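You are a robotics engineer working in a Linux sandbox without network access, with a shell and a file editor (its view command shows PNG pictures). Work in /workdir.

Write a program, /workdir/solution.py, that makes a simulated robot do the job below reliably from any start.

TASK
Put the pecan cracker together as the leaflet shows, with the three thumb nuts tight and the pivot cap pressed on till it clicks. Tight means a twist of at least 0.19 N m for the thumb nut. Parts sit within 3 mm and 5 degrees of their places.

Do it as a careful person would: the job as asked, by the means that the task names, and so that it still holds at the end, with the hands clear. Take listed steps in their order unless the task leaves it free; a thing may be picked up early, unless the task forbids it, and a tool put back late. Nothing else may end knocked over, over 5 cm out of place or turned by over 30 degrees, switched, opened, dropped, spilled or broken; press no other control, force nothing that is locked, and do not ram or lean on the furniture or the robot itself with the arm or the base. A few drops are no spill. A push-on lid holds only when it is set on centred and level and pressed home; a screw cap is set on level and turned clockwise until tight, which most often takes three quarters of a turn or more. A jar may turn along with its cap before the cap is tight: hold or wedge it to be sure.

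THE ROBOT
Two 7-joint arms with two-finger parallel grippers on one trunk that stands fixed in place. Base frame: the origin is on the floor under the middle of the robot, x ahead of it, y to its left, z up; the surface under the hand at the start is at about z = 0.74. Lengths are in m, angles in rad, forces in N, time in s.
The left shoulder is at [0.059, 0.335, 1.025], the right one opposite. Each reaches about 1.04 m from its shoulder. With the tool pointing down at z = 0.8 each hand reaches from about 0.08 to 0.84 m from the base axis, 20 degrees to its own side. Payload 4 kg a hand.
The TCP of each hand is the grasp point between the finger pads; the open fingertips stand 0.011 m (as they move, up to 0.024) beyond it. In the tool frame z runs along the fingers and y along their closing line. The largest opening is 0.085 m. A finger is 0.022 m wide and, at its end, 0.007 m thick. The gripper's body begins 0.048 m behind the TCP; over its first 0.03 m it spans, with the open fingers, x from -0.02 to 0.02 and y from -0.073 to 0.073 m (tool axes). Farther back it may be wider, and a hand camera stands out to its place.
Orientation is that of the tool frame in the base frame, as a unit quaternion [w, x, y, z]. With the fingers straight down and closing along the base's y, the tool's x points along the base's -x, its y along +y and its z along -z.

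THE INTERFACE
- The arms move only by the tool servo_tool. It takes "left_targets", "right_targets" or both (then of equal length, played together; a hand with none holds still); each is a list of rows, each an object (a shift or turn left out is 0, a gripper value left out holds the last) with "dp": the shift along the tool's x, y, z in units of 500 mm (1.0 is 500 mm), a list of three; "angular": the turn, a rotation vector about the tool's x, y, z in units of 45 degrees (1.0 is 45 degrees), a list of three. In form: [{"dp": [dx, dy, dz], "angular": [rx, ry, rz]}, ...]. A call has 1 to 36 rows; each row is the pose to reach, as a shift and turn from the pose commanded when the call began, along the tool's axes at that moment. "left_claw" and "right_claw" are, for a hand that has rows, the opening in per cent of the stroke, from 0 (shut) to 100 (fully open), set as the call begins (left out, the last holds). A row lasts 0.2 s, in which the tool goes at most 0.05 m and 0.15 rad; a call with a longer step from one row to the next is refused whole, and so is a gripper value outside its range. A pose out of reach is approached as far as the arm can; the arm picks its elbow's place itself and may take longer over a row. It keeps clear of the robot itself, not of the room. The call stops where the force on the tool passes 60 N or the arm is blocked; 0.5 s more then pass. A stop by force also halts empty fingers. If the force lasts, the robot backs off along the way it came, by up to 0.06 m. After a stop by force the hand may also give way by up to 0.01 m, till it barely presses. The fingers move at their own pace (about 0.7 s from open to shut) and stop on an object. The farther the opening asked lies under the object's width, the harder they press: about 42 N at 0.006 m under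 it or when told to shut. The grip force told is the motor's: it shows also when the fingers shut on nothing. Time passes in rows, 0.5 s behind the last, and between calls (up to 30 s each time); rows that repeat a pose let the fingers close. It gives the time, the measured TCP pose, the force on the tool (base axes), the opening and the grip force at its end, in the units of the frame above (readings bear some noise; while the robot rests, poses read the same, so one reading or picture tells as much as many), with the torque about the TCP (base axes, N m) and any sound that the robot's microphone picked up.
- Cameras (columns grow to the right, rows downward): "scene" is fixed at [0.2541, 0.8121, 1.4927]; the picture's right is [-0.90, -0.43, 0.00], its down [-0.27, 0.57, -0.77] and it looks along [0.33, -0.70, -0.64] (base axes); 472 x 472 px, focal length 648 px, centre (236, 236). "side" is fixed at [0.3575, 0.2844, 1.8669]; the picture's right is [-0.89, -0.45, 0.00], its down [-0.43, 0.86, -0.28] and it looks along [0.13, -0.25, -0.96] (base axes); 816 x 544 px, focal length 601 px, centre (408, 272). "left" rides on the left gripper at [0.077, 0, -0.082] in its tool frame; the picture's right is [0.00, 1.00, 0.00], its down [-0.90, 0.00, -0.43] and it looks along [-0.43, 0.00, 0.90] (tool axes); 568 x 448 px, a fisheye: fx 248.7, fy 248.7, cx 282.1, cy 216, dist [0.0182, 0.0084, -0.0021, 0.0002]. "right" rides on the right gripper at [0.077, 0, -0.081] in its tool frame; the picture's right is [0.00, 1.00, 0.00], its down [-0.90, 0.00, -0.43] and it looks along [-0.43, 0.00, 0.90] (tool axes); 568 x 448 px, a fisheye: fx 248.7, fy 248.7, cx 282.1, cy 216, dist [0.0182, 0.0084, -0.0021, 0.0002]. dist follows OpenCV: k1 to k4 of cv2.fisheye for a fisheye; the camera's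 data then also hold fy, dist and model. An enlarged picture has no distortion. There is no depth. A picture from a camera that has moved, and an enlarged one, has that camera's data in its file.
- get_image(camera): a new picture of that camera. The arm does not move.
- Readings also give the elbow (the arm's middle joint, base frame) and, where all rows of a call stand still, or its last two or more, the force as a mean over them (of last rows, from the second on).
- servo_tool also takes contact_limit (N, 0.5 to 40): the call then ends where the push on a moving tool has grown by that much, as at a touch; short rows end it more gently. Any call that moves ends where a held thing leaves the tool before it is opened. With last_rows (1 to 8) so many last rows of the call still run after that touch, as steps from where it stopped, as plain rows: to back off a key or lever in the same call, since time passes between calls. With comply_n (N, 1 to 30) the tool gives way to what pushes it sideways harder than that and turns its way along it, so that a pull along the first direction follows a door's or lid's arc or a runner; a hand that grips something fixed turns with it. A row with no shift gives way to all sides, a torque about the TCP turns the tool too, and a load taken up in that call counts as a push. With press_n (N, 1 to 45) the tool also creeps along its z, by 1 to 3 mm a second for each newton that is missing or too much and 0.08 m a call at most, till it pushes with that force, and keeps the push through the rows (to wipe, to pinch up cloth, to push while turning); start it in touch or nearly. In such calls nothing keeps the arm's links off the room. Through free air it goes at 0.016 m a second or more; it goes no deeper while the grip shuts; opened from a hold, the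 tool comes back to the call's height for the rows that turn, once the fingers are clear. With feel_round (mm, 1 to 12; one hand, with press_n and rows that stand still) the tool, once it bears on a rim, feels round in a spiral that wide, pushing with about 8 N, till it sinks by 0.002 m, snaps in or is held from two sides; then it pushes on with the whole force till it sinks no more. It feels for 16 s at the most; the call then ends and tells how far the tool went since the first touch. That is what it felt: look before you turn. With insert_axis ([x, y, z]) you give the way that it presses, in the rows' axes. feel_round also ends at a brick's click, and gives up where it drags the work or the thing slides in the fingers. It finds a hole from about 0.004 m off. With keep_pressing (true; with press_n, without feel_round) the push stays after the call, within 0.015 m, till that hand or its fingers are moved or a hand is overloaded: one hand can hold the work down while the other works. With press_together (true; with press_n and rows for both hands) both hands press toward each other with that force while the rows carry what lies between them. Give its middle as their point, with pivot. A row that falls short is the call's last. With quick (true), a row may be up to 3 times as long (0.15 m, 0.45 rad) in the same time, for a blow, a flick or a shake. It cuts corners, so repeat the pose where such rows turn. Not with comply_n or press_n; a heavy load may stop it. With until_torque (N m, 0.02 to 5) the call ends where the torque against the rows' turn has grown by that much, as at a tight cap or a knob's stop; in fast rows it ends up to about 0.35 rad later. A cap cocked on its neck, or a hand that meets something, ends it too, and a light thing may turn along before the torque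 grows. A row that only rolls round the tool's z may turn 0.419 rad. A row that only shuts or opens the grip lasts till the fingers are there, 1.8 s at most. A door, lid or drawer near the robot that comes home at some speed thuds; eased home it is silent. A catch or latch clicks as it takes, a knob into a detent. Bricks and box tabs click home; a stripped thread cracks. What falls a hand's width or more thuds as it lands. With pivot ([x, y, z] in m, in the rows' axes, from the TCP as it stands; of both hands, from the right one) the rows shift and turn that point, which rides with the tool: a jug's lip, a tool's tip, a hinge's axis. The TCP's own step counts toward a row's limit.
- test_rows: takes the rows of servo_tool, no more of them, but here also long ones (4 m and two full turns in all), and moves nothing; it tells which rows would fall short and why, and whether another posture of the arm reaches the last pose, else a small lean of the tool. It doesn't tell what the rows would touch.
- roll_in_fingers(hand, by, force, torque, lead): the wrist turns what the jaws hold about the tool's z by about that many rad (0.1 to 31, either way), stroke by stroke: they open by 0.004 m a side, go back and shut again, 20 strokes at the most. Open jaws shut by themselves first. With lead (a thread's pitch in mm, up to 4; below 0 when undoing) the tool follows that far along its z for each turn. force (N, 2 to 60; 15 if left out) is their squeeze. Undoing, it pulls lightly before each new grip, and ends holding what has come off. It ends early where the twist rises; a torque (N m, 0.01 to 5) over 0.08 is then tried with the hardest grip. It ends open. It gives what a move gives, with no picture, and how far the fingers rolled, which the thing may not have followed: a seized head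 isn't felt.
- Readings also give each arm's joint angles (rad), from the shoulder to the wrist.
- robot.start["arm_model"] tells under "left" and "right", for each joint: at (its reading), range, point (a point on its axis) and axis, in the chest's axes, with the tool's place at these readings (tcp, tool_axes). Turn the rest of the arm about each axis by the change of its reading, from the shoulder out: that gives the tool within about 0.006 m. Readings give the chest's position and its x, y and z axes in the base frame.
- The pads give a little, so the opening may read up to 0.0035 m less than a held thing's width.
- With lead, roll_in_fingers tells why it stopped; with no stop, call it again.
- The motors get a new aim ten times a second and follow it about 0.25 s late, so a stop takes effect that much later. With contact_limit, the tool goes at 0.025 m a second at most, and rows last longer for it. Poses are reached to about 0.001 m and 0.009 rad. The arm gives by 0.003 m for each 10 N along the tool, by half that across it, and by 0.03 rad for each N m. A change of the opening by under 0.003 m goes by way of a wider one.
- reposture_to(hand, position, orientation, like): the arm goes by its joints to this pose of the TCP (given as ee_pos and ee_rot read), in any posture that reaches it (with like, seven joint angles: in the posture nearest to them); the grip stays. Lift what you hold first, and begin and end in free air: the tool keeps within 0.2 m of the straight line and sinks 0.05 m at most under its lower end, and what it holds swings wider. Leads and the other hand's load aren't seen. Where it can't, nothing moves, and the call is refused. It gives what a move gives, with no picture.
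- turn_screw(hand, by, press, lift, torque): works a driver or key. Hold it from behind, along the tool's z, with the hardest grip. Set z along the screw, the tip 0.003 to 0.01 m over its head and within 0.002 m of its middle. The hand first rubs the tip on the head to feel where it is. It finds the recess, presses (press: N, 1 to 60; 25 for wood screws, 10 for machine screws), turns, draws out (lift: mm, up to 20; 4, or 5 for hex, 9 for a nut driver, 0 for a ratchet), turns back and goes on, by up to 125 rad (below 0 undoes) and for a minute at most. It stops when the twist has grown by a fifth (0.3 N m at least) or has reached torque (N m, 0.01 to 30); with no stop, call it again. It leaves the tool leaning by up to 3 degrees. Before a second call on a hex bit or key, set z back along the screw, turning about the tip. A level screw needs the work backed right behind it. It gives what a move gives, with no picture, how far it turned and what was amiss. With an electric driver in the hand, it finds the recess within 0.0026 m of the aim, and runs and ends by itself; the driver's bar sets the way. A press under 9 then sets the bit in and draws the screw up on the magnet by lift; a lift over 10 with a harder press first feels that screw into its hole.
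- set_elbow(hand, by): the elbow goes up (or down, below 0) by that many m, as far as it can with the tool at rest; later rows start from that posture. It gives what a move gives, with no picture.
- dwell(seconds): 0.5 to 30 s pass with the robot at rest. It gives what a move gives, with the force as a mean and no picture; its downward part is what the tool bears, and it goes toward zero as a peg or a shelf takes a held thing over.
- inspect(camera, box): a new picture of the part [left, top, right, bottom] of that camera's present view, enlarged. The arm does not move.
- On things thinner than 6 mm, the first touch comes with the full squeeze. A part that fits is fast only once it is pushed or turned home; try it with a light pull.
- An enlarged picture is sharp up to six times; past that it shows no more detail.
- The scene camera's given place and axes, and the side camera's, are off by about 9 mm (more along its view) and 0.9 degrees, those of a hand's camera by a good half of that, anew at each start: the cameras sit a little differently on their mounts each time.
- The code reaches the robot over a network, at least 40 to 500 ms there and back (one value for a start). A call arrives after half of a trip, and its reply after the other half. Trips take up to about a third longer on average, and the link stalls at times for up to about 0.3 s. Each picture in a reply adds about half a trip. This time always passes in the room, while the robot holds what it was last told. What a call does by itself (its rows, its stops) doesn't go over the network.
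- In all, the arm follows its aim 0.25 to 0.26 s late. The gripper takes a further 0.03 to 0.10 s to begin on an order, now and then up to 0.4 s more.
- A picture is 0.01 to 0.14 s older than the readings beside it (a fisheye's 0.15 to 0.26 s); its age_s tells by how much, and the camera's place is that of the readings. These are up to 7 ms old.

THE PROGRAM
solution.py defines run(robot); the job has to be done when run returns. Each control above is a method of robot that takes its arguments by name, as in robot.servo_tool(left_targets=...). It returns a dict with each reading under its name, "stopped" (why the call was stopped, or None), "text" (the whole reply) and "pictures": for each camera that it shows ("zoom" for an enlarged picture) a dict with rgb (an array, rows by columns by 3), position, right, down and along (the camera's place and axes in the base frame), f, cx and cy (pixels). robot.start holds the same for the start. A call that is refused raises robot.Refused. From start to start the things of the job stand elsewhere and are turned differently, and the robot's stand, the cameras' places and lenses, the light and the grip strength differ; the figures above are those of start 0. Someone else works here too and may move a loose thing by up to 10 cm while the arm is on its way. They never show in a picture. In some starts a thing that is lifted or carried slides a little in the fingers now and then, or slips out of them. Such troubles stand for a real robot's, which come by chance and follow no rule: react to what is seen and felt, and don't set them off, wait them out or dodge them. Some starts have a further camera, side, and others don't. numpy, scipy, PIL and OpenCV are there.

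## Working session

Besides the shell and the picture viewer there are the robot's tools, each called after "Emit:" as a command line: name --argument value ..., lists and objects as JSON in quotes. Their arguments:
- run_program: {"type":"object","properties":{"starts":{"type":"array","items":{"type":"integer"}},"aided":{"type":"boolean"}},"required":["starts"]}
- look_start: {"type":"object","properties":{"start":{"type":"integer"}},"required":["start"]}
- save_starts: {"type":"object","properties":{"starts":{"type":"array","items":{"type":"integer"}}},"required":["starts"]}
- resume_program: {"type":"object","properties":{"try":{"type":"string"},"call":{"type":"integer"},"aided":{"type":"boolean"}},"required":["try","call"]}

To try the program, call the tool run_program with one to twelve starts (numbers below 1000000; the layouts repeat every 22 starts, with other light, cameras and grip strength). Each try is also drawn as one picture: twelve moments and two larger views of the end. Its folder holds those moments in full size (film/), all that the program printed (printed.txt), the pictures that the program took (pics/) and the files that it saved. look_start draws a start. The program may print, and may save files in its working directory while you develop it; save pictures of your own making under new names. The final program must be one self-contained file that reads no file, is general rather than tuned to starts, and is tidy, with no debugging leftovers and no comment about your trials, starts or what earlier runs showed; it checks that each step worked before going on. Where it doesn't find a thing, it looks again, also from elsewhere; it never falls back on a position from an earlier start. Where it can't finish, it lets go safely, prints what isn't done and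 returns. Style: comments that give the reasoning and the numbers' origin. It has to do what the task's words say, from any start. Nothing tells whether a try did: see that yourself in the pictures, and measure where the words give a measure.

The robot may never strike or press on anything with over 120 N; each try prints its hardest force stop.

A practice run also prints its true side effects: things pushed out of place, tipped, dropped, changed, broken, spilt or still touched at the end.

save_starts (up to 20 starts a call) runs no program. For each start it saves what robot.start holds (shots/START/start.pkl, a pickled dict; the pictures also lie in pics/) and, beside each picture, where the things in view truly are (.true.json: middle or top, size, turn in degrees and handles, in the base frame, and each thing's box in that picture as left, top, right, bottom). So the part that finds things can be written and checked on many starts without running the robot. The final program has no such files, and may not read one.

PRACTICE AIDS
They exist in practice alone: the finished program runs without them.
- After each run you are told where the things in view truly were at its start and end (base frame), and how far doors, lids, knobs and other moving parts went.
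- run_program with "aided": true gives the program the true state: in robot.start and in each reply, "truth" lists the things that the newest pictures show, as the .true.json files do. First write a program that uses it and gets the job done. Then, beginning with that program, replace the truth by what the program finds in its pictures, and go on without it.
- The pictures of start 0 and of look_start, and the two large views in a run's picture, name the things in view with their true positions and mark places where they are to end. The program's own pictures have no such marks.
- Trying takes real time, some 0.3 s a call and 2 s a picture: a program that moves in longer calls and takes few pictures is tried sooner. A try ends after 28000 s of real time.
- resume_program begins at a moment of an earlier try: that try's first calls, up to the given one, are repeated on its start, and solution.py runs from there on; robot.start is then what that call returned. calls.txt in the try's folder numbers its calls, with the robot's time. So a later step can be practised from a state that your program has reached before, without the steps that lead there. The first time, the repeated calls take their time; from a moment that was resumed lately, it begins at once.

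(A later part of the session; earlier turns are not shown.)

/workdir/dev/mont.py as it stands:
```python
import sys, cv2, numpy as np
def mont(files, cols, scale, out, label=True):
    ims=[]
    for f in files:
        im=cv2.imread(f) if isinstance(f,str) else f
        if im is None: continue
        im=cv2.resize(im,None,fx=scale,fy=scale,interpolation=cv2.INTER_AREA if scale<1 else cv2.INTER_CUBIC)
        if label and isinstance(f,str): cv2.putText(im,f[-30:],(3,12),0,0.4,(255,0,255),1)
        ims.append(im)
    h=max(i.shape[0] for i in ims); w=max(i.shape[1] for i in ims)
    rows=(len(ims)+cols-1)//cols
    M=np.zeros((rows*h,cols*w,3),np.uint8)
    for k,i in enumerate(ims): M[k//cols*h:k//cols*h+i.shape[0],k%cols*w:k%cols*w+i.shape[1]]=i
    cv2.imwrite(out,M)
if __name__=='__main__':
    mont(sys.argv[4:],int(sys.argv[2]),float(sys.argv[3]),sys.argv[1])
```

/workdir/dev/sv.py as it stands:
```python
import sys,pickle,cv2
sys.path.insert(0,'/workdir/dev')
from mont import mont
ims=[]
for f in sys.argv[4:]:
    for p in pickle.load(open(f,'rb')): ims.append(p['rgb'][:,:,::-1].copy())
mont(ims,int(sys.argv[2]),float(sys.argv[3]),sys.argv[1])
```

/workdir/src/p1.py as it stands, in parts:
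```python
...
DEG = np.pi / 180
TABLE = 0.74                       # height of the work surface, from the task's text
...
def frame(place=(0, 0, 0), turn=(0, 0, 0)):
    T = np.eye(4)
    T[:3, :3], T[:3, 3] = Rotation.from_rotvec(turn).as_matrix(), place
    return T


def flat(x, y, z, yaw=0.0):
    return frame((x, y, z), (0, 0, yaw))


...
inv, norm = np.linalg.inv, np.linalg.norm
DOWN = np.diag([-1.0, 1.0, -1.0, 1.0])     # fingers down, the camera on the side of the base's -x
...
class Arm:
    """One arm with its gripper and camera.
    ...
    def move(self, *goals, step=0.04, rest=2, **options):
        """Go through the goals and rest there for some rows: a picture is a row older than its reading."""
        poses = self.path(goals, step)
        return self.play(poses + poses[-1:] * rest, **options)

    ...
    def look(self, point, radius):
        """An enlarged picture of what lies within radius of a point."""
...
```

View /workdir/out/m1.png

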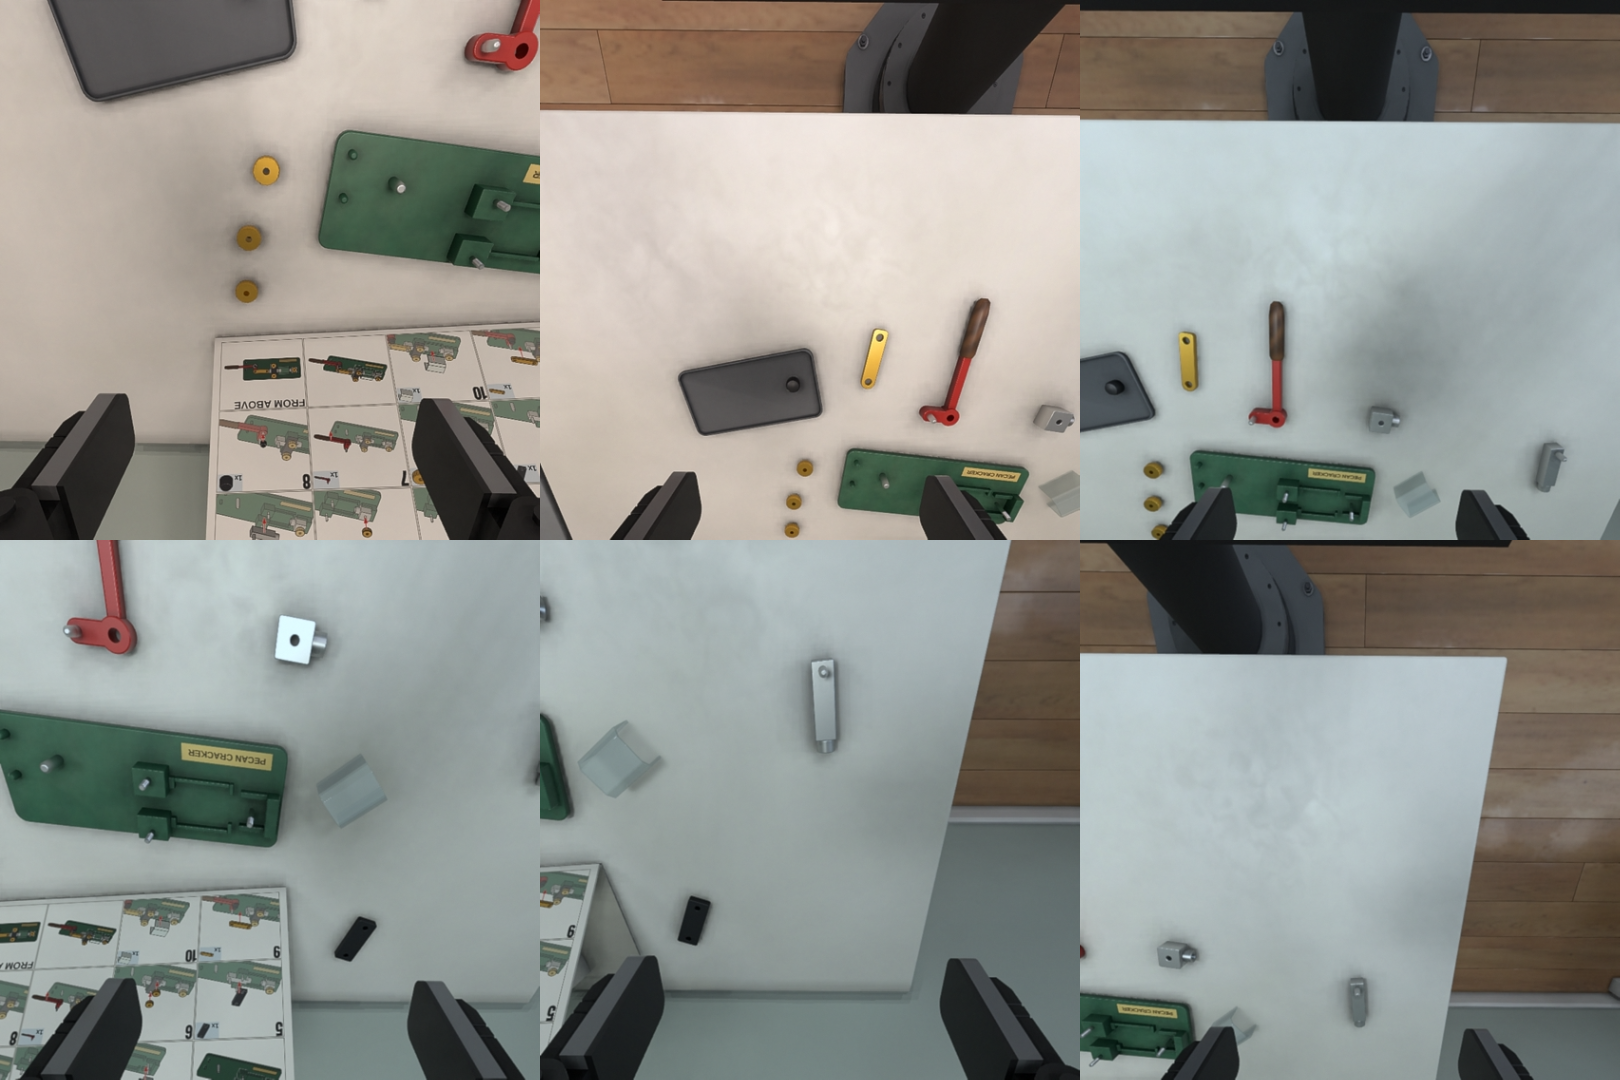

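View /workdir/out/m2.png

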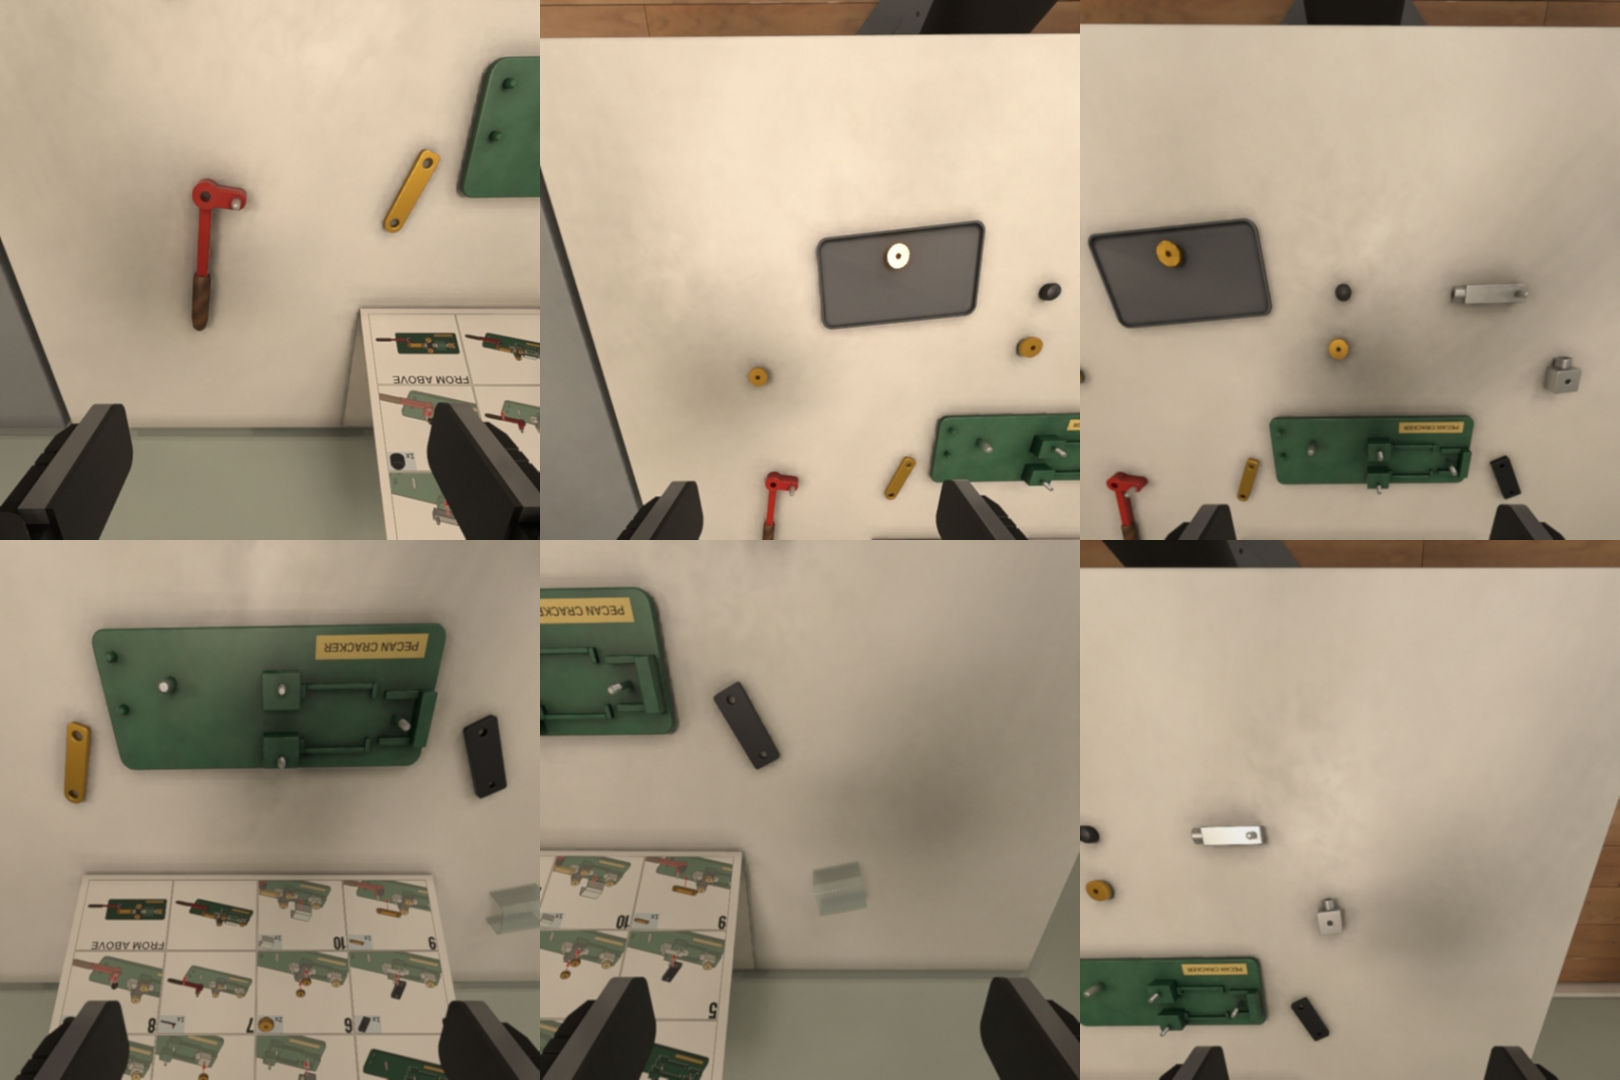

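```bash
cd /workdir; cat > dev/run_s.py <<'EOF'
import pickle,time
class View:
    def __init__(s,pic,arm): s.pic=dict(pic); s.pic.update(arm=arm.name,tool=arm.pose,opening=arm.opening,truth=None)
def run(robot):
    left,right=Arm(robot,'left'),Arm(robot,'right')
    out=[]
    def spot(x,y,pitch): return frame((x,y,1.08),(0,-pitch*DEG,0))@DOWN
    def go(a,T):
        s=a.move(T)
        if s: print(a.name,s,a.reply['text'][-400:])
    for a,plan in ((right,[(0.69,-0.30,4),(0.51,-0.30,-10)]),(left,[(0.51,0.0,-10),(0.66,0.02,9),(0.69,0.30,4),(0.51,0.30,-10)])):
        for x,y,p in plan:
            go(a,spot(x,y,p))
            v=a.look((0.77 if p>0 else 0.47,y,TABLE),0.29); out.append(v.pic)
        go(a,spot(0.40,0.45*a.side,0))
    bed=np.array([t for t in robot.start['truth'] if 'bed' in t['name']][0]['centre']); bed[2]=0.755
    for a in (left,right):
        o=bed[:2]-a.shoulder[:2]; az=np.arctan2(o[1],o[0]); xy=a.shoulder[:2]+o*min(1,0.69/norm(o))
        for u in (60,180,300):
            go(a,flat(*xy,0.90,az+a.side*u*DEG)@DOWN)
            out.append(a.look(bed,0.15).pic)
            print(a.name,a.joints)
        go(a,spot(0.40,0.45*a.side,0))
        print(a.name,a.joints)
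    pickle.dump(out,open('survey.pkl','wb'))
EOF
cat src/p1.py dev/run_s.py > solution.py
```

```text
(no output)
```

Emit:
run_program --starts '[110,111,112,113,114,115,116,117,118,119,120]' --aided true

```text
start 110: the program ran to its end; ended at 54 s after 28 calls; force stops 0; side effects: none; picture: runs/015_start110/film.png
truly, at the start (base frame, m): cracker bed middle [0.65, 0.063, 0.769], turned -35.0 degrees; anvil block middle [0.714, 0.292, 0.753], turned -170.0 degrees; ram middle [0.78, 0.267, 0.76], turned -97.0 degrees; keeper plate middle [0.628, 0.243, 0.745], turned -116.0 degrees; cracker lever middle [0.806, -0.291, 0.76], turned -176.0 degrees; connecting bar middle [0.503, -0.113, 0.745], turned -34.0 degrees; shell guard middle [0.674, 0.396, 0.76], turned -59.0 degrees; thumb nut middle [0.672, -0.109, 0.747], turned 39.0 degrees; thumb nut middle [0.401, -0.224, 0.747], turned 168.0 degrees; thumb nut middle [0.462, -0.214, 0.747], turned 15.0 degrees; pivot cap middle [0.597, -0.137, 0.748], turned 15.0 degrees; parts tray middle [0.55, -0.29, 0.745], turned -90.0 degrees
truly, at the end (base frame, m): cracker bed middle [0.65, 0.063, 0.769], turned -35.0 degrees; anvil block middle [0.714, 0.292, 0.753], turned -170.0 degrees; ram middle [0.78, 0.267, 0.76], turned -97.0 degrees; keeper plate middle [0.628, 0.243, 0.745], turned -116.0 degrees; cracker lever middle [0.806, -0.291, 0.76], turned -176.0 degrees; connecting bar middle [0.503, -0.113, 0.745], turned -34.0 degrees; shell guard middle [0.674, 0.396, 0.76], turned -59.0 degrees; thumb nut middle [0.672, -0.109, 0.747], turned 39.0 degrees; thumb nut middle [0.401, -0.224, 0.747], turned 168.0 degrees; thumb nut middle [0.462, -0.214, 0.747], turned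 15.0 degrees; pivot cap middle [0.597, -0.137, 0.748], turned 15.0 degrees; parts tray middle [0.55, -0.29, 0.745], turned -90.0 degrees
left [0.195, 1.04, -0.73, 0.799, 0.614, 1.463, 1.82]
left [0.304, 0.967, -0.347, 0.822, 0.288, 1.391, -0.134]
left [0.447, 0.935, 0.066, 0.84, -0.056, 1.367, -2.063]
left [0.106, 0.113, 0.511, 1.625, -0.054, 1.415, -2.728]
right [0.457, 1.171, -0.716, 0.447, 0.648, 1.62, 1.936]
right [0.49, 1.141, -0.489, 0.471, 0.438, 1.581, -0.115]
right [0.538, 1.11, -0.23, 0.489, 0.206, 1.55, -2.149]
right [-0.178, 0.126, 0.187, 1.614, -0.023, 1.403, -2.772]

start 111: the program ran to its end; ended at 53 s after 28 calls; force stops 0; side effects: none; picture: runs/015_start111/film.png
truly, at the start (base frame, m): cracker bed middle [0.699, 0.019, 0.769], turned -85.0 degrees; anvil block middle [0.574, 0.277, 0.753], turned -167.0 degrees; ram middle [0.893, 0.379, 0.76], turned 128.0 degrees; keeper plate middle [0.637, 0.37, 0.745], turned 144.0 degrees; cracker lever middle [0.753, -0.239, 0.76], turned -83.0 degrees; connecting bar middle [0.476, -0.115, 0.745], turned -118.0 degrees; shell guard middle [0.786, 0.304, 0.76], turned 94.0 degrees; thumb nut middle [0.592, -0.091, 0.747], turned -50.0 degrees; thumb nut middle [0.45, -0.295, 0.747], turned 175.0 degrees; thumb nut middle [0.74, -0.387, 0.747], turned 137.0 degrees; pivot cap middle [0.66, -0.319, 0.748], turned 56.0 degrees; parts tray middle [0.55, -0.29, 0.745], turned -90.0 degrees
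truly, at the end (base frame, m): cracker bed middle [0.699, 0.019, 0.769], turned -85.0 degrees; anvil block middle [0.574, 0.277, 0.753], turned -167.0 degrees; ram middle [0.893, 0.379, 0.76], turned 128.0 degrees; keeper plate middle [0.637, 0.37, 0.745], turned 144.0 degrees; cracker lever middle [0.753, -0.239, 0.76], turned -83.0 degrees; connecting bar middle [0.476, -0.115, 0.745], turned -118.0 degrees; shell guard middle [0.786, 0.304, 0.76], turned 94.0 degrees; thumb nut middle [0.592, -0.091, 0.747], turned -50.0 degrees; thumb nut middle [0.45, -0.295, 0.747], turned 175.0 degrees; thumb nut middle [0.74, -0.387, 0.747], turned 137.0 degrees; pivot cap middle [0.66, -0.319, 0.748], turned 56.0 degrees; parts tray middle [0.55, -0.29, 0.745], turned -90.0 degrees
left [0.319, 1.159, -0.707, 0.494, 0.637, 1.593, 1.918]
left [0.36, 1.14, -0.466, 0.463, 0.421, 1.585, -0.11]
left [0.405, 1.114, -0.211, 0.48, 0.188, 1.555, -2.149]
left [-0.251, 0.112, 0.112, 1.627, -0.014, 1.403, -2.777]
right [0.374, 1.166, -0.702, 0.461, 0.635, 1.613, 1.923]
right [0.405, 1.129, -0.463, 0.487, 0.421, 1.569, -0.119]
right [0.456, 1.112, -0.202, 0.482, 0.183, 1.555, -2.147]
right [-0.161, 0.11, 0.208, 1.639, -0.021, 1.395, -2.779]

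start 112: the program ran to its end; ended at 55 s after 28 calls; force stops 0; side effects: none; picture: runs/015_start112/film.png
truly, at the start (base frame, m): cracker bed middle [0.639, -0.072, 0.769], turned 176.0 degrees; anvil block middle [0.819, 0.385, 0.753], turned -150.0 degrees; ram middle [0.674, 0.089, 0.76], turned -107.0 degrees; keeper plate middle [0.71, 0.207, 0.745], turned 34.0 degrees; cracker lever middle [0.762, -0.338, 0.76], turned -154.0 degrees; connecting bar middle [0.48, -0.429, 0.745], turned 18.0 degrees; shell guard middle [0.723, 0.338, 0.76], turned 96.0 degrees; thumb nut middle [0.555, 0.043, 0.747], turned -120.0 degrees; thumb nut middle [0.343, -0.174, 0.747], turned 22.0 degrees; thumb nut middle [0.428, -0.043, 0.747], turned -87.0 degrees; pivot cap middle [0.715, -0.188, 0.748], turned -46.0 degrees; parts tray middle [0.55, -0.29, 0.745], turned -90.0 degrees
truly, at the end (base frame, m): cracker bed middle [0.639, -0.072, 0.769], turned 176.0 degrees; anvil block middle [0.819, 0.385, 0.753], turned -150.0 degrees; ram middle [0.674, 0.089, 0.76], turned -107.0 degrees; keeper plate middle [0.71, 0.207, 0.745], turned 34.0 degrees; cracker lever middle [0.762, -0.338, 0.76], turned -154.0 degrees; connecting bar middle [0.48, -0.429, 0.745], turned 18.0 degrees; shell guard middle [0.723, 0.338, 0.76], turned 96.0 degrees; thumb nut middle [0.555, 0.043, 0.747], turned -120.0 degrees; thumb nut middle [0.343, -0.174, 0.747], turned 22.0 degrees; thumb nut middle [0.428, -0.043, 0.747], turned -87.0 degrees; pivot cap middle [0.715, -0.188, 0.748], turned -46.0 degrees; parts tray middle [0.55, -0.29, 0.745], turned -90.0 degrees
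left [0.483, 1.178, -0.714, 0.442, 0.651, 1.621, 1.939]
left [0.511, 1.136, -0.489, 0.475, 0.44, 1.578, -0.117]
left [0.56, 1.121, -0.229, 0.464, 0.209, 1.569, -2.149]
left [-0.169, 0.119, 0.195, 1.62, -0.021, 1.405, -2.773]
right [0.131, 1.037, -0.86, 0.897, 0.717, 1.452, 1.745]
right [0.246, 0.944, -0.452, 0.904, 0.372, 1.361, -0.187]
right [0.414, 0.897, -0.009, 0.922, 0.007, 1.319, -2.091]
right [0.044, 0.115, 0.435, 1.627, -0.049, 1.407, -2.745]

start 113: the program ran to its end; ended at 50 s after 28 calls; force stops 0; side effects: none; picture: runs/015_start113/film.png
truly, at the start (base frame, m): cracker bed middle [0.648, 0.07, 0.769], turned -87.0 degrees; anvil block middle [0.458, 0.072, 0.753], turned 89.0 degrees; ram middle [0.555, 0.358, 0.76], turned 103.0 degrees; keeper plate middle [0.719, 0.332, 0.745], turned -137.0 degrees; cracker lever middle [0.765, -0.015, 0.76], turned -89.0 degrees; connecting bar middle [0.498, -0.08, 0.745], turned 93.0 degrees; shell guard middle [0.506, 0.174, 0.76], turned 142.0 degrees; thumb nut middle [0.677, -0.163, 0.747], turned -45.0 degrees; thumb nut middle [0.745, -0.348, 0.747], turned 72.0 degrees; thumb nut middle [0.859, -0.216, 0.747], turned -10.0 degrees; pivot cap middle [0.407, -0.042, 0.748], turned -64.0 degrees; parts tray middle [0.55, -0.29, 0.745], turned -90.0 degrees
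truly, at the end (base frame, m): cracker bed middle [0.648, 0.07, 0.769], turned -87.0 degrees; anvil block middle [0.458, 0.072, 0.753], turned 89.0 degrees; ram middle [0.555, 0.358, 0.76], turned 103.0 degrees; keeper plate middle [0.719, 0.332, 0.745], turned -137.0 degrees; cracker lever middle [0.765, -0.015, 0.76], turned -89.0 degrees; connecting bar middle [0.498, -0.08, 0.745], turned 93.0 degrees; shell guard middle [0.506, 0.174, 0.76], turned 142.0 degrees; thumb nut middle [0.677, -0.163, 0.747], turned -45.0 degrees; thumb nut middle [0.745, -0.348, 0.747], turned 72.0 degrees; thumb nut middle [0.859, -0.216, 0.747], turned -10.0 degrees; pivot cap middle [0.407, -0.042, 0.748], turned -64.0 degrees; parts tray middle [0.55, -0.29, 0.745], turned -90.0 degrees
left [0.152, 1.059, -0.855, 0.827, 0.723, 1.484, 1.77]
left [0.255, 0.979, -0.468, 0.836, 0.391, 1.4, -0.182]
left [0.389, 0.93, -0.072, 0.862, 0.059, 1.353, -2.122]
left [0.01, 0.117, 0.387, 1.618, -0.042, 1.414, -2.756]
right [0.464, 1.166, -0.717, 0.463, 0.649, 1.616, 1.929]
right [0.506, 1.147, -0.478, 0.456, 0.433, 1.588, -0.11]
right [0.55, 1.114, -0.229, 0.482, 0.208, 1.555, -2.152]
right [-0.173, 0.11, 0.194, 1.634, -0.023, 1.395, -2.772]

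start 114: the program ran to its end; ended at 56 s after 28 calls; force stops 0; side effects: none; picture: runs/015_start114/film.png
truly, at the start (base frame, m): cracker bed middle [0.66, 0.02, 0.769], turned -90.0 degrees; anvil block middle [0.488, 0.23, 0.753], turned -27.0 degrees; ram middle [0.668, 0.299, 0.76], turned 70.0 degrees; keeper plate middle [0.897, 0.319, 0.745], turned 74.0 degrees; cracker lever middle [0.729, -0.227, 0.76], turned -92.0 degrees; connecting bar middle [0.444, -0.26, 0.745], turned 107.0 degrees; shell guard middle [0.425, 0.124, 0.76], turned 84.0 degrees; thumb nut middle [0.763, -0.022, 0.747], turned -41.0 degrees; thumb nut middle [0.555, -0.025, 0.747], turned 49.0 degrees; thumb nut middle [0.587, -0.465, 0.747], turned -5.0 degrees; pivot cap middle [0.648, -0.315, 0.748], turned -78.0 degrees; parts tray middle [0.55, -0.29, 0.745], turned -90.0 degrees
truly, at the end (base frame, m): cracker bed middle [0.66, 0.02, 0.769], turned -90.0 degrees; anvil block middle [0.488, 0.23, 0.753], turned -27.0 degrees; ram middle [0.668, 0.299, 0.76], turned 70.0 degrees; keeper plate middle [0.897, 0.319, 0.745], turned 74.0 degrees; cracker lever middle [0.729, -0.227, 0.76], turned -92.0 degrees; connecting bar middle [0.444, -0.26, 0.745], turned 107.0 degrees; shell guard middle [0.425, 0.124, 0.76], turned 84.0 degrees; thumb nut middle [0.763, -0.022, 0.747], turned -41.0 degrees; thumb nut middle [0.555, -0.025, 0.747], turned 49.0 degrees; thumb nut middle [0.587, -0.465, 0.747], turned -5.0 degrees; pivot cap middle [0.648, -0.315, 0.748], turned -78.0 degrees; parts tray middle [0.55, -0.29, 0.745], turned -90.0 degrees
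left [0.302, 1.115, -0.721, 0.607, 0.635, 1.541, 1.885]
left [0.37, 1.072, -0.419, 0.609, 0.367, 1.501, -0.133]
left [0.452, 1.038, -0.086, 0.628, 0.073, 1.475, -2.122]
left [-0.042, 0.108, 0.344, 1.632, -0.038, 1.405, -2.754]
right [0.394, 1.162, -0.71, 0.469, 0.642, 1.611, 1.929]
right [0.431, 1.134, -0.469, 0.478, 0.422, 1.576, -0.112]
right [0.478, 1.115, -0.211, 0.473, 0.187, 1.564, -2.145]
right [-0.192, 0.122, 0.173, 1.614, -0.021, 1.41, -2.773]

start 115: the program ran to its end; ended at 60 s after 28 calls; force stops 0; side effects: none; picture: runs/015_start115/film.png
truly, at the start (base frame, m): cracker bed middle [0.656, 0.026, 0.769], turned -89.0 degrees; anvil block middle [0.538, 0.273, 0.753], turned -173.0 degrees; ram middle [0.441, 0.157, 0.76], turned 91.0 degrees; keeper plate middle [0.706, 0.239, 0.745], turned -62.0 degrees; cracker lever middle [0.783, -0.362, 0.76], turned -9.0 degrees; connecting bar middle [0.711, -0.165, 0.745], turned -21.0 degrees; shell guard middle [0.885, 0.334, 0.76], turned 103.0 degrees; thumb nut middle [0.506, -0.019, 0.747], turned -16.0 degrees; thumb nut middle [0.542, -0.375, 0.747], turned -130.0 degrees; thumb nut middle [0.402, -0.204, 0.751], turned -133.0 degrees; pivot cap middle [0.441, -0.013, 0.748], turned 142.0 degrees; parts tray middle [0.425, -0.198, 0.745], turned -85.0 degrees
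truly, at the end (base frame, m): cracker bed middle [0.656, 0.026, 0.769], turned -89.0 degrees; anvil block middle [0.538, 0.273, 0.753], turned -173.0 degrees; ram middle [0.441, 0.157, 0.76], turned 91.0 degrees; keeper plate middle [0.706, 0.239, 0.745], turned -62.0 degrees; cracker lever middle [0.783, -0.362, 0.76], turned -9.0 degrees; connecting bar middle [0.711, -0.165, 0.745], turned -21.0 degrees; shell guard middle [0.885, 0.334, 0.76], turned 103.0 degrees; thumb nut middle [0.506, -0.019, 0.747], turned -16.0 degrees; thumb nut middle [0.542, -0.375, 0.747], turned -130.0 degrees; thumb nut middle [0.402, -0.204, 0.751], turned -133.0 degrees; pivot cap middle [0.441, -0.013, 0.748], turned 142.0 degrees; parts tray middle [0.425, -0.198, 0.745], turned -85.0 degrees
left [0.286, 1.094, -0.717, 0.658, 0.625, 1.524, 1.869]
left [0.356, 1.045, -0.396, 0.663, 0.337, 1.475, -0.122]
left [0.459, 1.012, -0.038, 0.681, 0.035, 1.447, -2.108]
left [0.002, 0.117, 0.396, 1.63, -0.045, 1.403, -2.744]
right [0.401, 1.182, -0.778, 0.456, 0.709, 1.621, 1.918]
right [0.433, 1.148, -0.559, 0.464, 0.504, 1.59, -0.134]
right [0.473, 1.119, -0.305, 0.476, 0.271, 1.56, -2.166]
right [-0.274, 0.117, 0.08, 1.625, -0.01, 1.4, -2.784]

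start 116: the program ran to its end; ended at 50 s after 28 calls; force stops 0; side effects: none; picture: runs/015_start116/film.png
truly, at the start (base frame, m): cracker bed middle [0.629, -0.005, 0.769], turned 10.0 degrees; anvil block middle [0.515, 0.276, 0.753], turned -2.0 degrees; ram middle [0.574, 0.143, 0.76], turned 44.0 degrees; keeper plate middle [0.628, 0.4, 0.745], turned 149.0 degrees; cracker lever middle [0.744, -0.341, 0.76], turned -118.0 degrees; connecting bar middle [0.581, -0.486, 0.745], turned -55.0 degrees; shell guard middle [0.68, 0.211, 0.76], turned 151.0 degrees; thumb nut middle [0.564, -0.301, 0.751], turned -29.0 degrees; thumb nut middle [0.751, -0.191, 0.747], turned -88.0 degrees; thumb nut middle [0.436, -0.296, 0.747], turned -41.0 degrees; pivot cap middle [0.34, -0.137, 0.748], turned 71.0 degrees; parts tray middle [0.555, -0.242, 0.745], turned -84.0 degrees
truly, at the end (base frame, m): cracker bed middle [0.629, -0.005, 0.769], turned 10.0 degrees; anvil block middle [0.515, 0.276, 0.753], turned -2.0 degrees; ram middle [0.574, 0.143, 0.76], turned 44.0 degrees; keeper plate middle [0.628, 0.4, 0.745], turned 149.0 degrees; cracker lever middle [0.744, -0.341, 0.76], turned -118.0 degrees; connecting bar middle [0.581, -0.486, 0.745], turned -55.0 degrees; shell guard middle [0.68, 0.211, 0.76], turned 151.0 degrees; thumb nut middle [0.564, -0.301, 0.751], turned -29.0 degrees; thumb nut middle [0.751, -0.191, 0.747], turned -88.0 degrees; thumb nut middle [0.436, -0.296, 0.747], turned -41.0 degrees; pivot cap middle [0.34, -0.137, 0.748], turned 71.0 degrees; parts tray middle [0.555, -0.242, 0.745], turned -84.0 degrees
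left [0.318, 1.07, -0.731, 0.724, 0.628, 1.503, 1.854]
left [0.412, 1.012, -0.386, 0.737, 0.323, 1.436, -0.133]
left [0.532, 0.983, 0.0, 0.744, 0.0, 1.414, -2.091]
left [0.075, 0.122, 0.471, 1.635, -0.054, 1.4, -2.737]
right [0.298, 1.054, -0.731, 0.766, 0.627, 1.478, 1.833]
right [0.4, 0.993, -0.365, 0.773, 0.312, 1.419, -0.141]
right [0.524, 0.958, 0.023, 0.792, -0.021, 1.389, -2.08]
right [0.096, 0.115, 0.496, 1.642, -0.054, 1.4, -2.737]

start 117: the program ran to its end; ended at 53 s after 28 calls; force stops 0; side effects: none; picture: runs/015_start117/film.png
truly, at the start (base frame, m): cracker bed middle [0.668, 0.083, 0.769], turned 9.0 degrees; anvil block middle [0.551, 0.265, 0.753], turned -139.0 degrees; ram middle [0.456, 0.276, 0.76], turned -142.0 degrees; keeper plate middle [0.842, 0.373, 0.745], turned 134.0 degrees; cracker lever middle [0.791, -0.161, 0.76], turned -90.0 degrees; connecting bar middle [0.415, 0.069, 0.745], turned -101.0 degrees; shell guard middle [0.749, 0.291, 0.76], turned 15.0 degrees; thumb nut middle [0.482, 0.09, 0.747], turned -16.0 degrees; thumb nut middle [0.659, -0.196, 0.747], turned -97.0 degrees; thumb nut middle [0.688, -0.275, 0.747], turned 33.0 degrees; pivot cap middle [0.649, -0.115, 0.748], turned 147.0 degrees; parts tray middle [0.55, -0.19, 0.745], turned -90.0 degrees
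truly, at the end (base frame, m): cracker bed middle [0.668, 0.083, 0.769], turned 9.0 degrees; anvil block middle [0.551, 0.265, 0.753], turned -139.0 degrees; ram middle [0.456, 0.276, 0.76], turned -142.0 degrees; keeper plate middle [0.842, 0.373, 0.745], turned 134.0 degrees; cracker lever middle [0.791, -0.161, 0.76], turned -90.0 degrees; connecting bar middle [0.415, 0.069, 0.745], turned -101.0 degrees; shell guard middle [0.749, 0.291, 0.76], turned 15.0 degrees; thumb nut middle [0.482, 0.09, 0.747], turned -16.0 degrees; thumb nut middle [0.659, -0.196, 0.747], turned -97.0 degrees; thumb nut middle [0.688, -0.275, 0.747], turned 33.0 degrees; pivot cap middle [0.649, -0.115, 0.748], turned 147.0 degrees
left [0.173, 1.059, -0.717, 0.756, 0.618, 1.475, 1.838]
left [0.272, 0.993, -0.351, 0.764, 0.298, 1.419, -0.133]
left [0.398, 0.963, 0.042, 0.78, -0.031, 1.395, -2.075]
left [0.059, 0.113, 0.45, 1.628, -0.051, 1.403, -2.742]
right [0.468, 1.169, -0.716, 0.461, 0.653, 1.614, 1.929]
right [0.497, 1.138, -0.49, 0.469, 0.438, 1.583, -0.115]
right [0.545, 1.11, -0.241, 0.492, 0.216, 1.548, -2.157]
right [-0.18, 0.122, 0.183, 1.616, -0.026, 1.407, -2.775]

start 118: the program ran to its end; ended at 52 s after 28 calls; force stops 0; side effects: none; picture: runs/015_start118/film.png
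truly, at the start (base frame, m): cracker bed middle [0.495, -0.074, 0.769], turned 16.0 degrees; anvil block middle [0.726, 0.244, 0.753], turned -109.0 degrees; ram middle [0.566, 0.281, 0.76], turned -104.0 degrees; keeper plate middle [0.735, 0.051, 0.745], turned 66.0 degrees; cracker lever middle [0.785, -0.465, 0.76], turned -109.0 degrees; connecting bar middle [0.445, -0.44, 0.745], turned 94.0 degrees; shell guard middle [0.738, -0.047, 0.76], turned 110.0 degrees; thumb nut middle [0.589, -0.225, 0.747], turned -132.0 degrees; thumb nut middle [0.698, -0.249, 0.747], turned -61.0 degrees; thumb nut middle [0.62, -0.296, 0.749], turned 83.0 degrees; pivot cap middle [0.468, -0.244, 0.748], turned -44.0 degrees; parts tray middle [0.577, -0.366, 0.745], turned -76.0 degrees
truly, at the end (base frame, m): cracker bed middle [0.495, -0.074, 0.769], turned 16.0 degrees; anvil block middle [0.726, 0.244, 0.753], turned -109.0 degrees; ram middle [0.566, 0.281, 0.76], turned -104.0 degrees; keeper plate middle [0.735, 0.051, 0.745], turned 66.0 degrees; cracker lever middle [0.785, -0.465, 0.76], turned -109.0 degrees; connecting bar middle [0.445, -0.44, 0.745], turned 94.0 degrees; shell guard middle [0.738, -0.047, 0.76], turned 110.0 degrees; thumb nut middle [0.589, -0.225, 0.747], turned -132.0 degrees; thumb nut middle [0.698, -0.249, 0.747], turned -61.0 degrees; thumb nut middle [0.62, -0.296, 0.749], turned 83.0 degrees; pivot cap middle [0.468, -0.244, 0.748], turned -44.0 degrees; parts tray middle [0.577, -0.366, 0.745], turned -76.0 degrees
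left [0.407, 0.942, -0.812, 1.094, 0.641, 1.349, 1.712]
left [0.578, 0.824, -0.354, 1.127, 0.265, 1.237, -0.164]
left [0.812, 0.791, 0.136, 1.145, -0.103, 1.215, -2.023]
left [0.309, 0.134, 0.763, 1.628, -0.093, 1.417, -2.681]
right [0.072, 0.749, -0.81, 1.501, 0.571, 1.141, 1.637]
right [0.363, 0.616, -0.264, 1.51, 0.169, 1.038, -0.134]
right [0.693, 0.604, 0.267, 1.518, -0.176, 1.045, -1.948]
right [0.344, 0.147, 0.815, 1.628, -0.112, 1.415, -2.656]

start 119: the program ran to its end; ended at 56 s after 28 calls; force stops 0; side effects: none; picture: runs/015_start119/film.png
truly, at the start (base frame, m): cracker bed middle [0.532, 0.185, 0.769], turned 0.0 degrees; anvil block middle [0.644, 0.318, 0.753], turned 141.0 degrees; ram middle [0.749, 0.107, 0.76], turned 77.0 degrees; keeper plate middle [0.84, 0.397, 0.745], turned 176.0 degrees; cracker lever middle [0.763, -0.084, 0.76], turned -72.0 degrees; connecting bar middle [0.655, 0.022, 0.745], turned 109.0 degrees; shell guard middle [0.492, 0.348, 0.76], turned 102.0 degrees; thumb nut middle [0.729, -0.22, 0.747], turned 73.0 degrees; thumb nut middle [0.664, -0.091, 0.747], turned 138.0 degrees; thumb nut middle [0.409, -0.185, 0.747], turned 153.0 degrees; pivot cap middle [0.665, -0.29, 0.748], turned -30.0 degrees; parts tray middle [0.55, -0.19, 0.745], turned -90.0 degrees
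truly, at the end (base frame, m): cracker bed middle [0.532, 0.185, 0.769], turned 0.0 degrees; anvil block middle [0.644, 0.318, 0.753], turned 141.0 degrees; ram middle [0.749, 0.107, 0.76], turned 77.0 degrees; keeper plate middle [0.84, 0.397, 0.745], turned 176.0 degrees; cracker lever middle [0.763, -0.084, 0.76], turned -72.0 degrees; connecting bar middle [0.655, 0.022, 0.745], turned 109.0 degrees; shell guard middle [0.492, 0.348, 0.76], turned 102.0 degrees; thumb nut middle [0.729, -0.22, 0.747], turned 73.0 degrees; thumb nut middle [0.664, -0.091, 0.747], turned 138.0 degrees; thumb nut middle [0.409, -0.185, 0.747], turned 153.0 degrees; pivot cap middle [0.665, -0.29, 0.748], turned -30.0 degrees
left [-0.159, 0.716, -0.782, 1.545, 0.546, 1.112, 1.646]
left [0.147, 0.592, -0.23, 1.553, 0.147, 1.014, -0.119]
left [0.483, 0.578, 0.3, 1.58, -0.195, 1.012, -1.92]
left [0.318, 0.131, 0.761, 1.648, -0.089, 1.398, -2.69]
right [0.691, 1.168, -0.745, 0.473, 0.672, 1.607, 1.916]
right [0.726, 1.141, -0.511, 0.469, 0.463, 1.581, -0.122]
right [0.775, 1.108, -0.246, 0.492, 0.223, 1.55, -2.154]
right [-0.113, 0.119, 0.269, 1.621, -0.037, 1.403, -2.756]

start 120: the program ran to its end; ended at 52 s after 28 calls; force stops 0; side effects: none; picture: runs/015_start120/film.png
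truly, at the start (base frame, m): cracker bed middle [0.655, 0.129, 0.769], turned -88.0 degrees; anvil block middle [0.701, 0.538, 0.753], turned -44.0 degrees; ram middle [0.486, 0.131, 0.76], turned 63.0 degrees; keeper plate middle [0.923, 0.367, 0.745], turned 146.0 degrees; cracker lever middle [0.734, -0.188, 0.76], turned 1.0 degrees; connecting bar middle [0.389, -0.206, 0.745], turned 92.0 degrees; shell guard middle [0.777, 0.117, 0.76], turned -52.0 degrees; thumb nut middle [0.698, -0.104, 0.747], turned -12.0 degrees; thumb nut middle [0.545, 0.019, 0.747], turned 4.0 degrees; thumb nut middle [0.568, -0.219, 0.751], turned -174.0 degrees; pivot cap middle [0.423, 0.011, 0.748], turned -88.0 degrees; parts tray middle [0.559, -0.216, 0.745], turned -97.0 degrees
truly, at the end (base frame, m): cracker bed middle [0.655, 0.129, 0.769], turned -88.0 degrees; anvil block middle [0.701, 0.538, 0.753], turned -44.0 degrees; ram middle [0.486, 0.131, 0.76], turned 63.0 degrees; keeper plate middle [0.923, 0.367, 0.745], turned 146.0 degrees; cracker lever middle [0.734, -0.188, 0.76], turned 1.0 degrees; connecting bar middle [0.389, -0.206, 0.745], turned 92.0 degrees; shell guard middle [0.777, 0.117, 0.76], turned -52.0 degrees; thumb nut middle [0.698, -0.104, 0.747], turned -12.0 degrees; thumb nut middle [0.545, 0.019, 0.747], turned 4.0 degrees; thumb nut middle [0.568, -0.219, 0.751], turned -174.0 degrees; pivot cap middle [0.423, 0.011, 0.748], turned -88.0 degrees; parts tray middle [0.559, -0.216, 0.745], turned -97.0 degrees
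left [0.058, 0.984, -0.724, 0.93, 0.595, 1.4, 1.791]
left [0.199, 0.908, -0.307, 0.944, 0.244, 1.319, -0.127]
left [0.386, 0.881, 0.148, 0.958, -0.117, 1.311, -2.03]
left [0.168, 0.124, 0.6, 1.634, -0.075, 1.408, -2.702]
right [0.524, 1.166, -0.721, 0.475, 0.653, 1.609, 1.922]
right [0.56, 1.145, -0.497, 0.457, 0.449, 1.588, -0.117]
right [0.604, 1.115, -0.243, 0.475, 0.216, 1.56, -2.152]
right [-0.129, 0.117, 0.236, 1.625, -0.028, 1.407, -2.779]
```

```bash
cd /workdir; sed -i '/print(a.name,a.joints)/d' dev/run_s.py; cat src/p1.py dev/run_s.py > solution.py; python3 dev/sv.py out/m1.png 4 0.7 runs/015_start120/survey.pkl
```

```text
(no output)
```

View /workdir/out/m1.png

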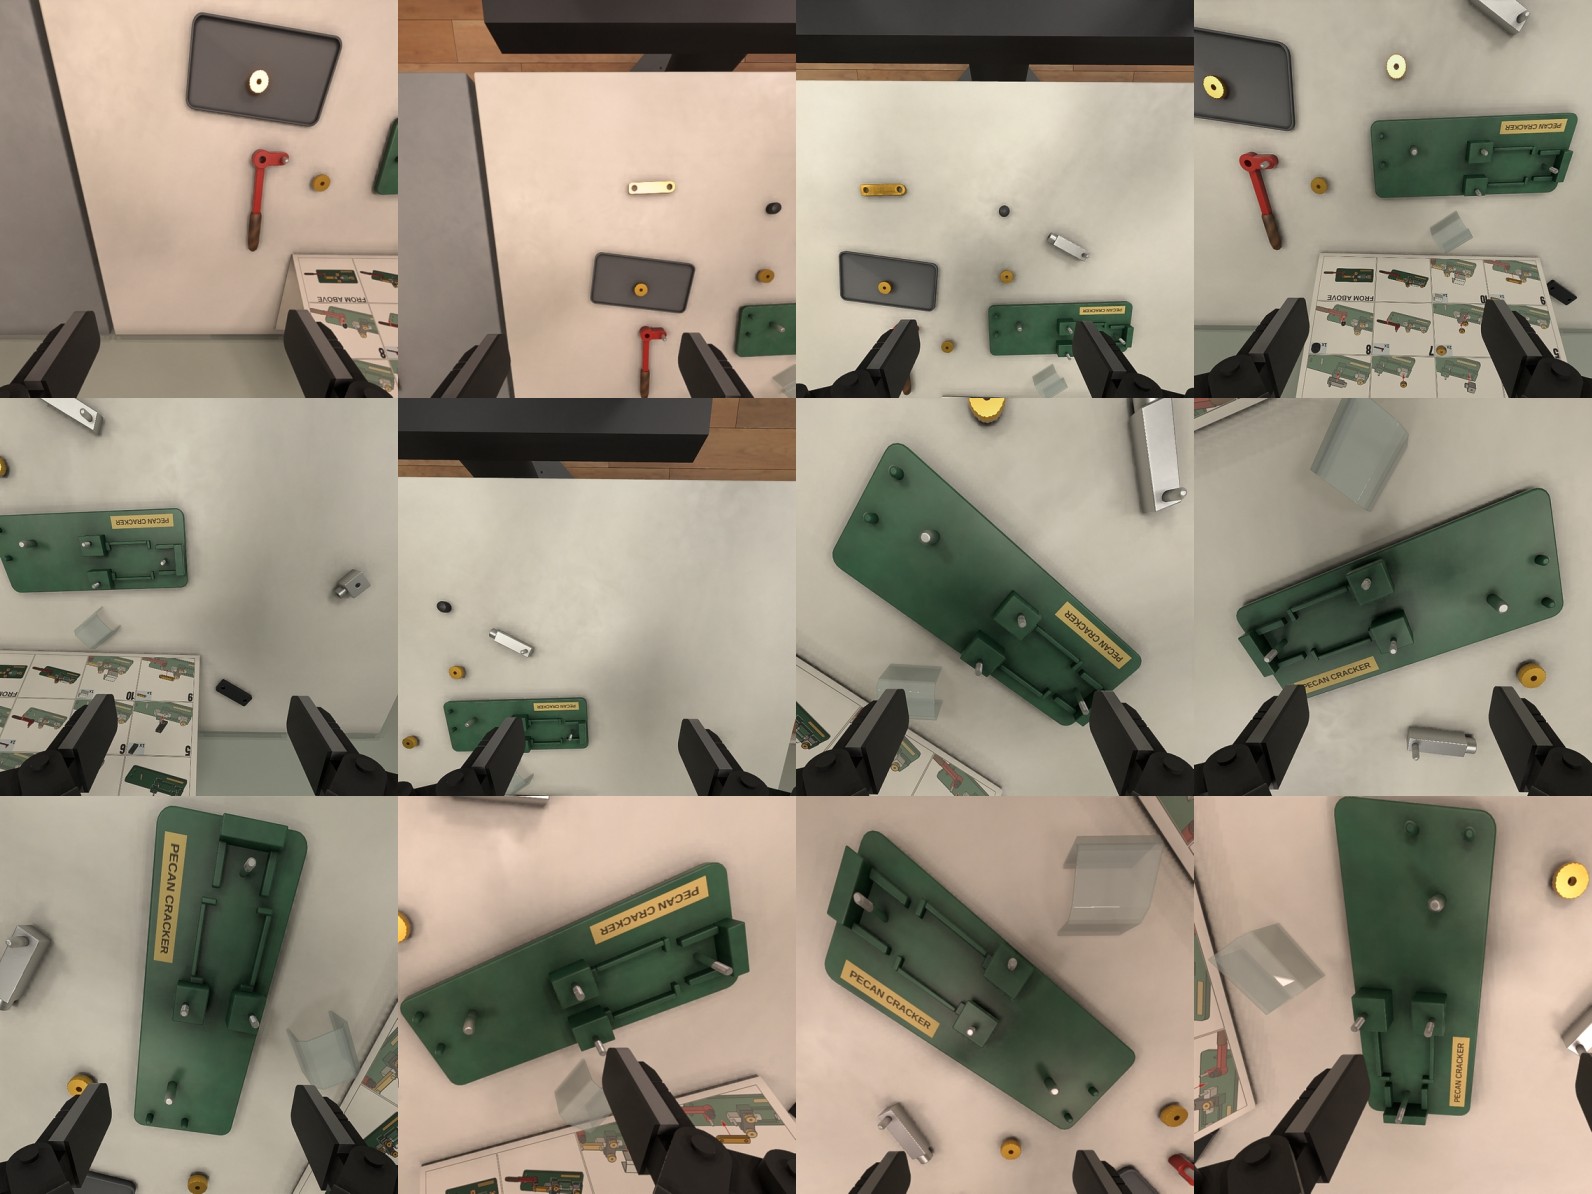

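```bash
cd /workdir; sed -i 's/(0.69,-0.30,4),(0.51,-0.30,-10)/(0.69,-0.33,4),(0.52,-0.33,-14)/; s/(0.51,0.0,-10),(0.66,0.02,9),(0.69,0.30,4),(0.51,0.30,-10)/(0.52,0.0,-14),(0.66,0.02,9),(0.69,0.33,4),(0.52,0.33,-14)/; s/y,TABLE),0.29)/y,TABLE),0.29 if p>0 else 0.24)/' dev/run_s.py; cat src/p1.py dev/run_s.py > solution.py; tail -22 solution.py | head -14
```

```text
class View:
    def __init__(s,pic,arm): s.pic=dict(pic); s.pic.update(arm=arm.name,tool=arm.pose,opening=arm.opening,truth=None)
def run(robot):
    left,right=Arm(robot,'left'),Arm(robot,'right')
    out=[]
    def spot(x,y,pitch): return frame((x,y,1.08),(0,-pitch*DEG,0))@DOWN
    def go(a,T):
        s=a.move(T)
        if s: print(a.name,s,a.reply['text'][-400:])
    for a,plan in ((right,[(0.69,-0.33,4),(0.52,-0.33,-14)]),(left,[(0.52,0.0,-14),(0.66,0.02,9),(0.69,0.33,4),(0.52,0.33,-14)])):
        for x,y,p in plan:
            go(a,spot(x,y,p))
            v=a.look((0.77 if p>0 else 0.47,y,TABLE),0.29 if p>0 else 0.24); out.append(v.pic)
        go(a,spot(0.40,0.45*a.side,0))
```

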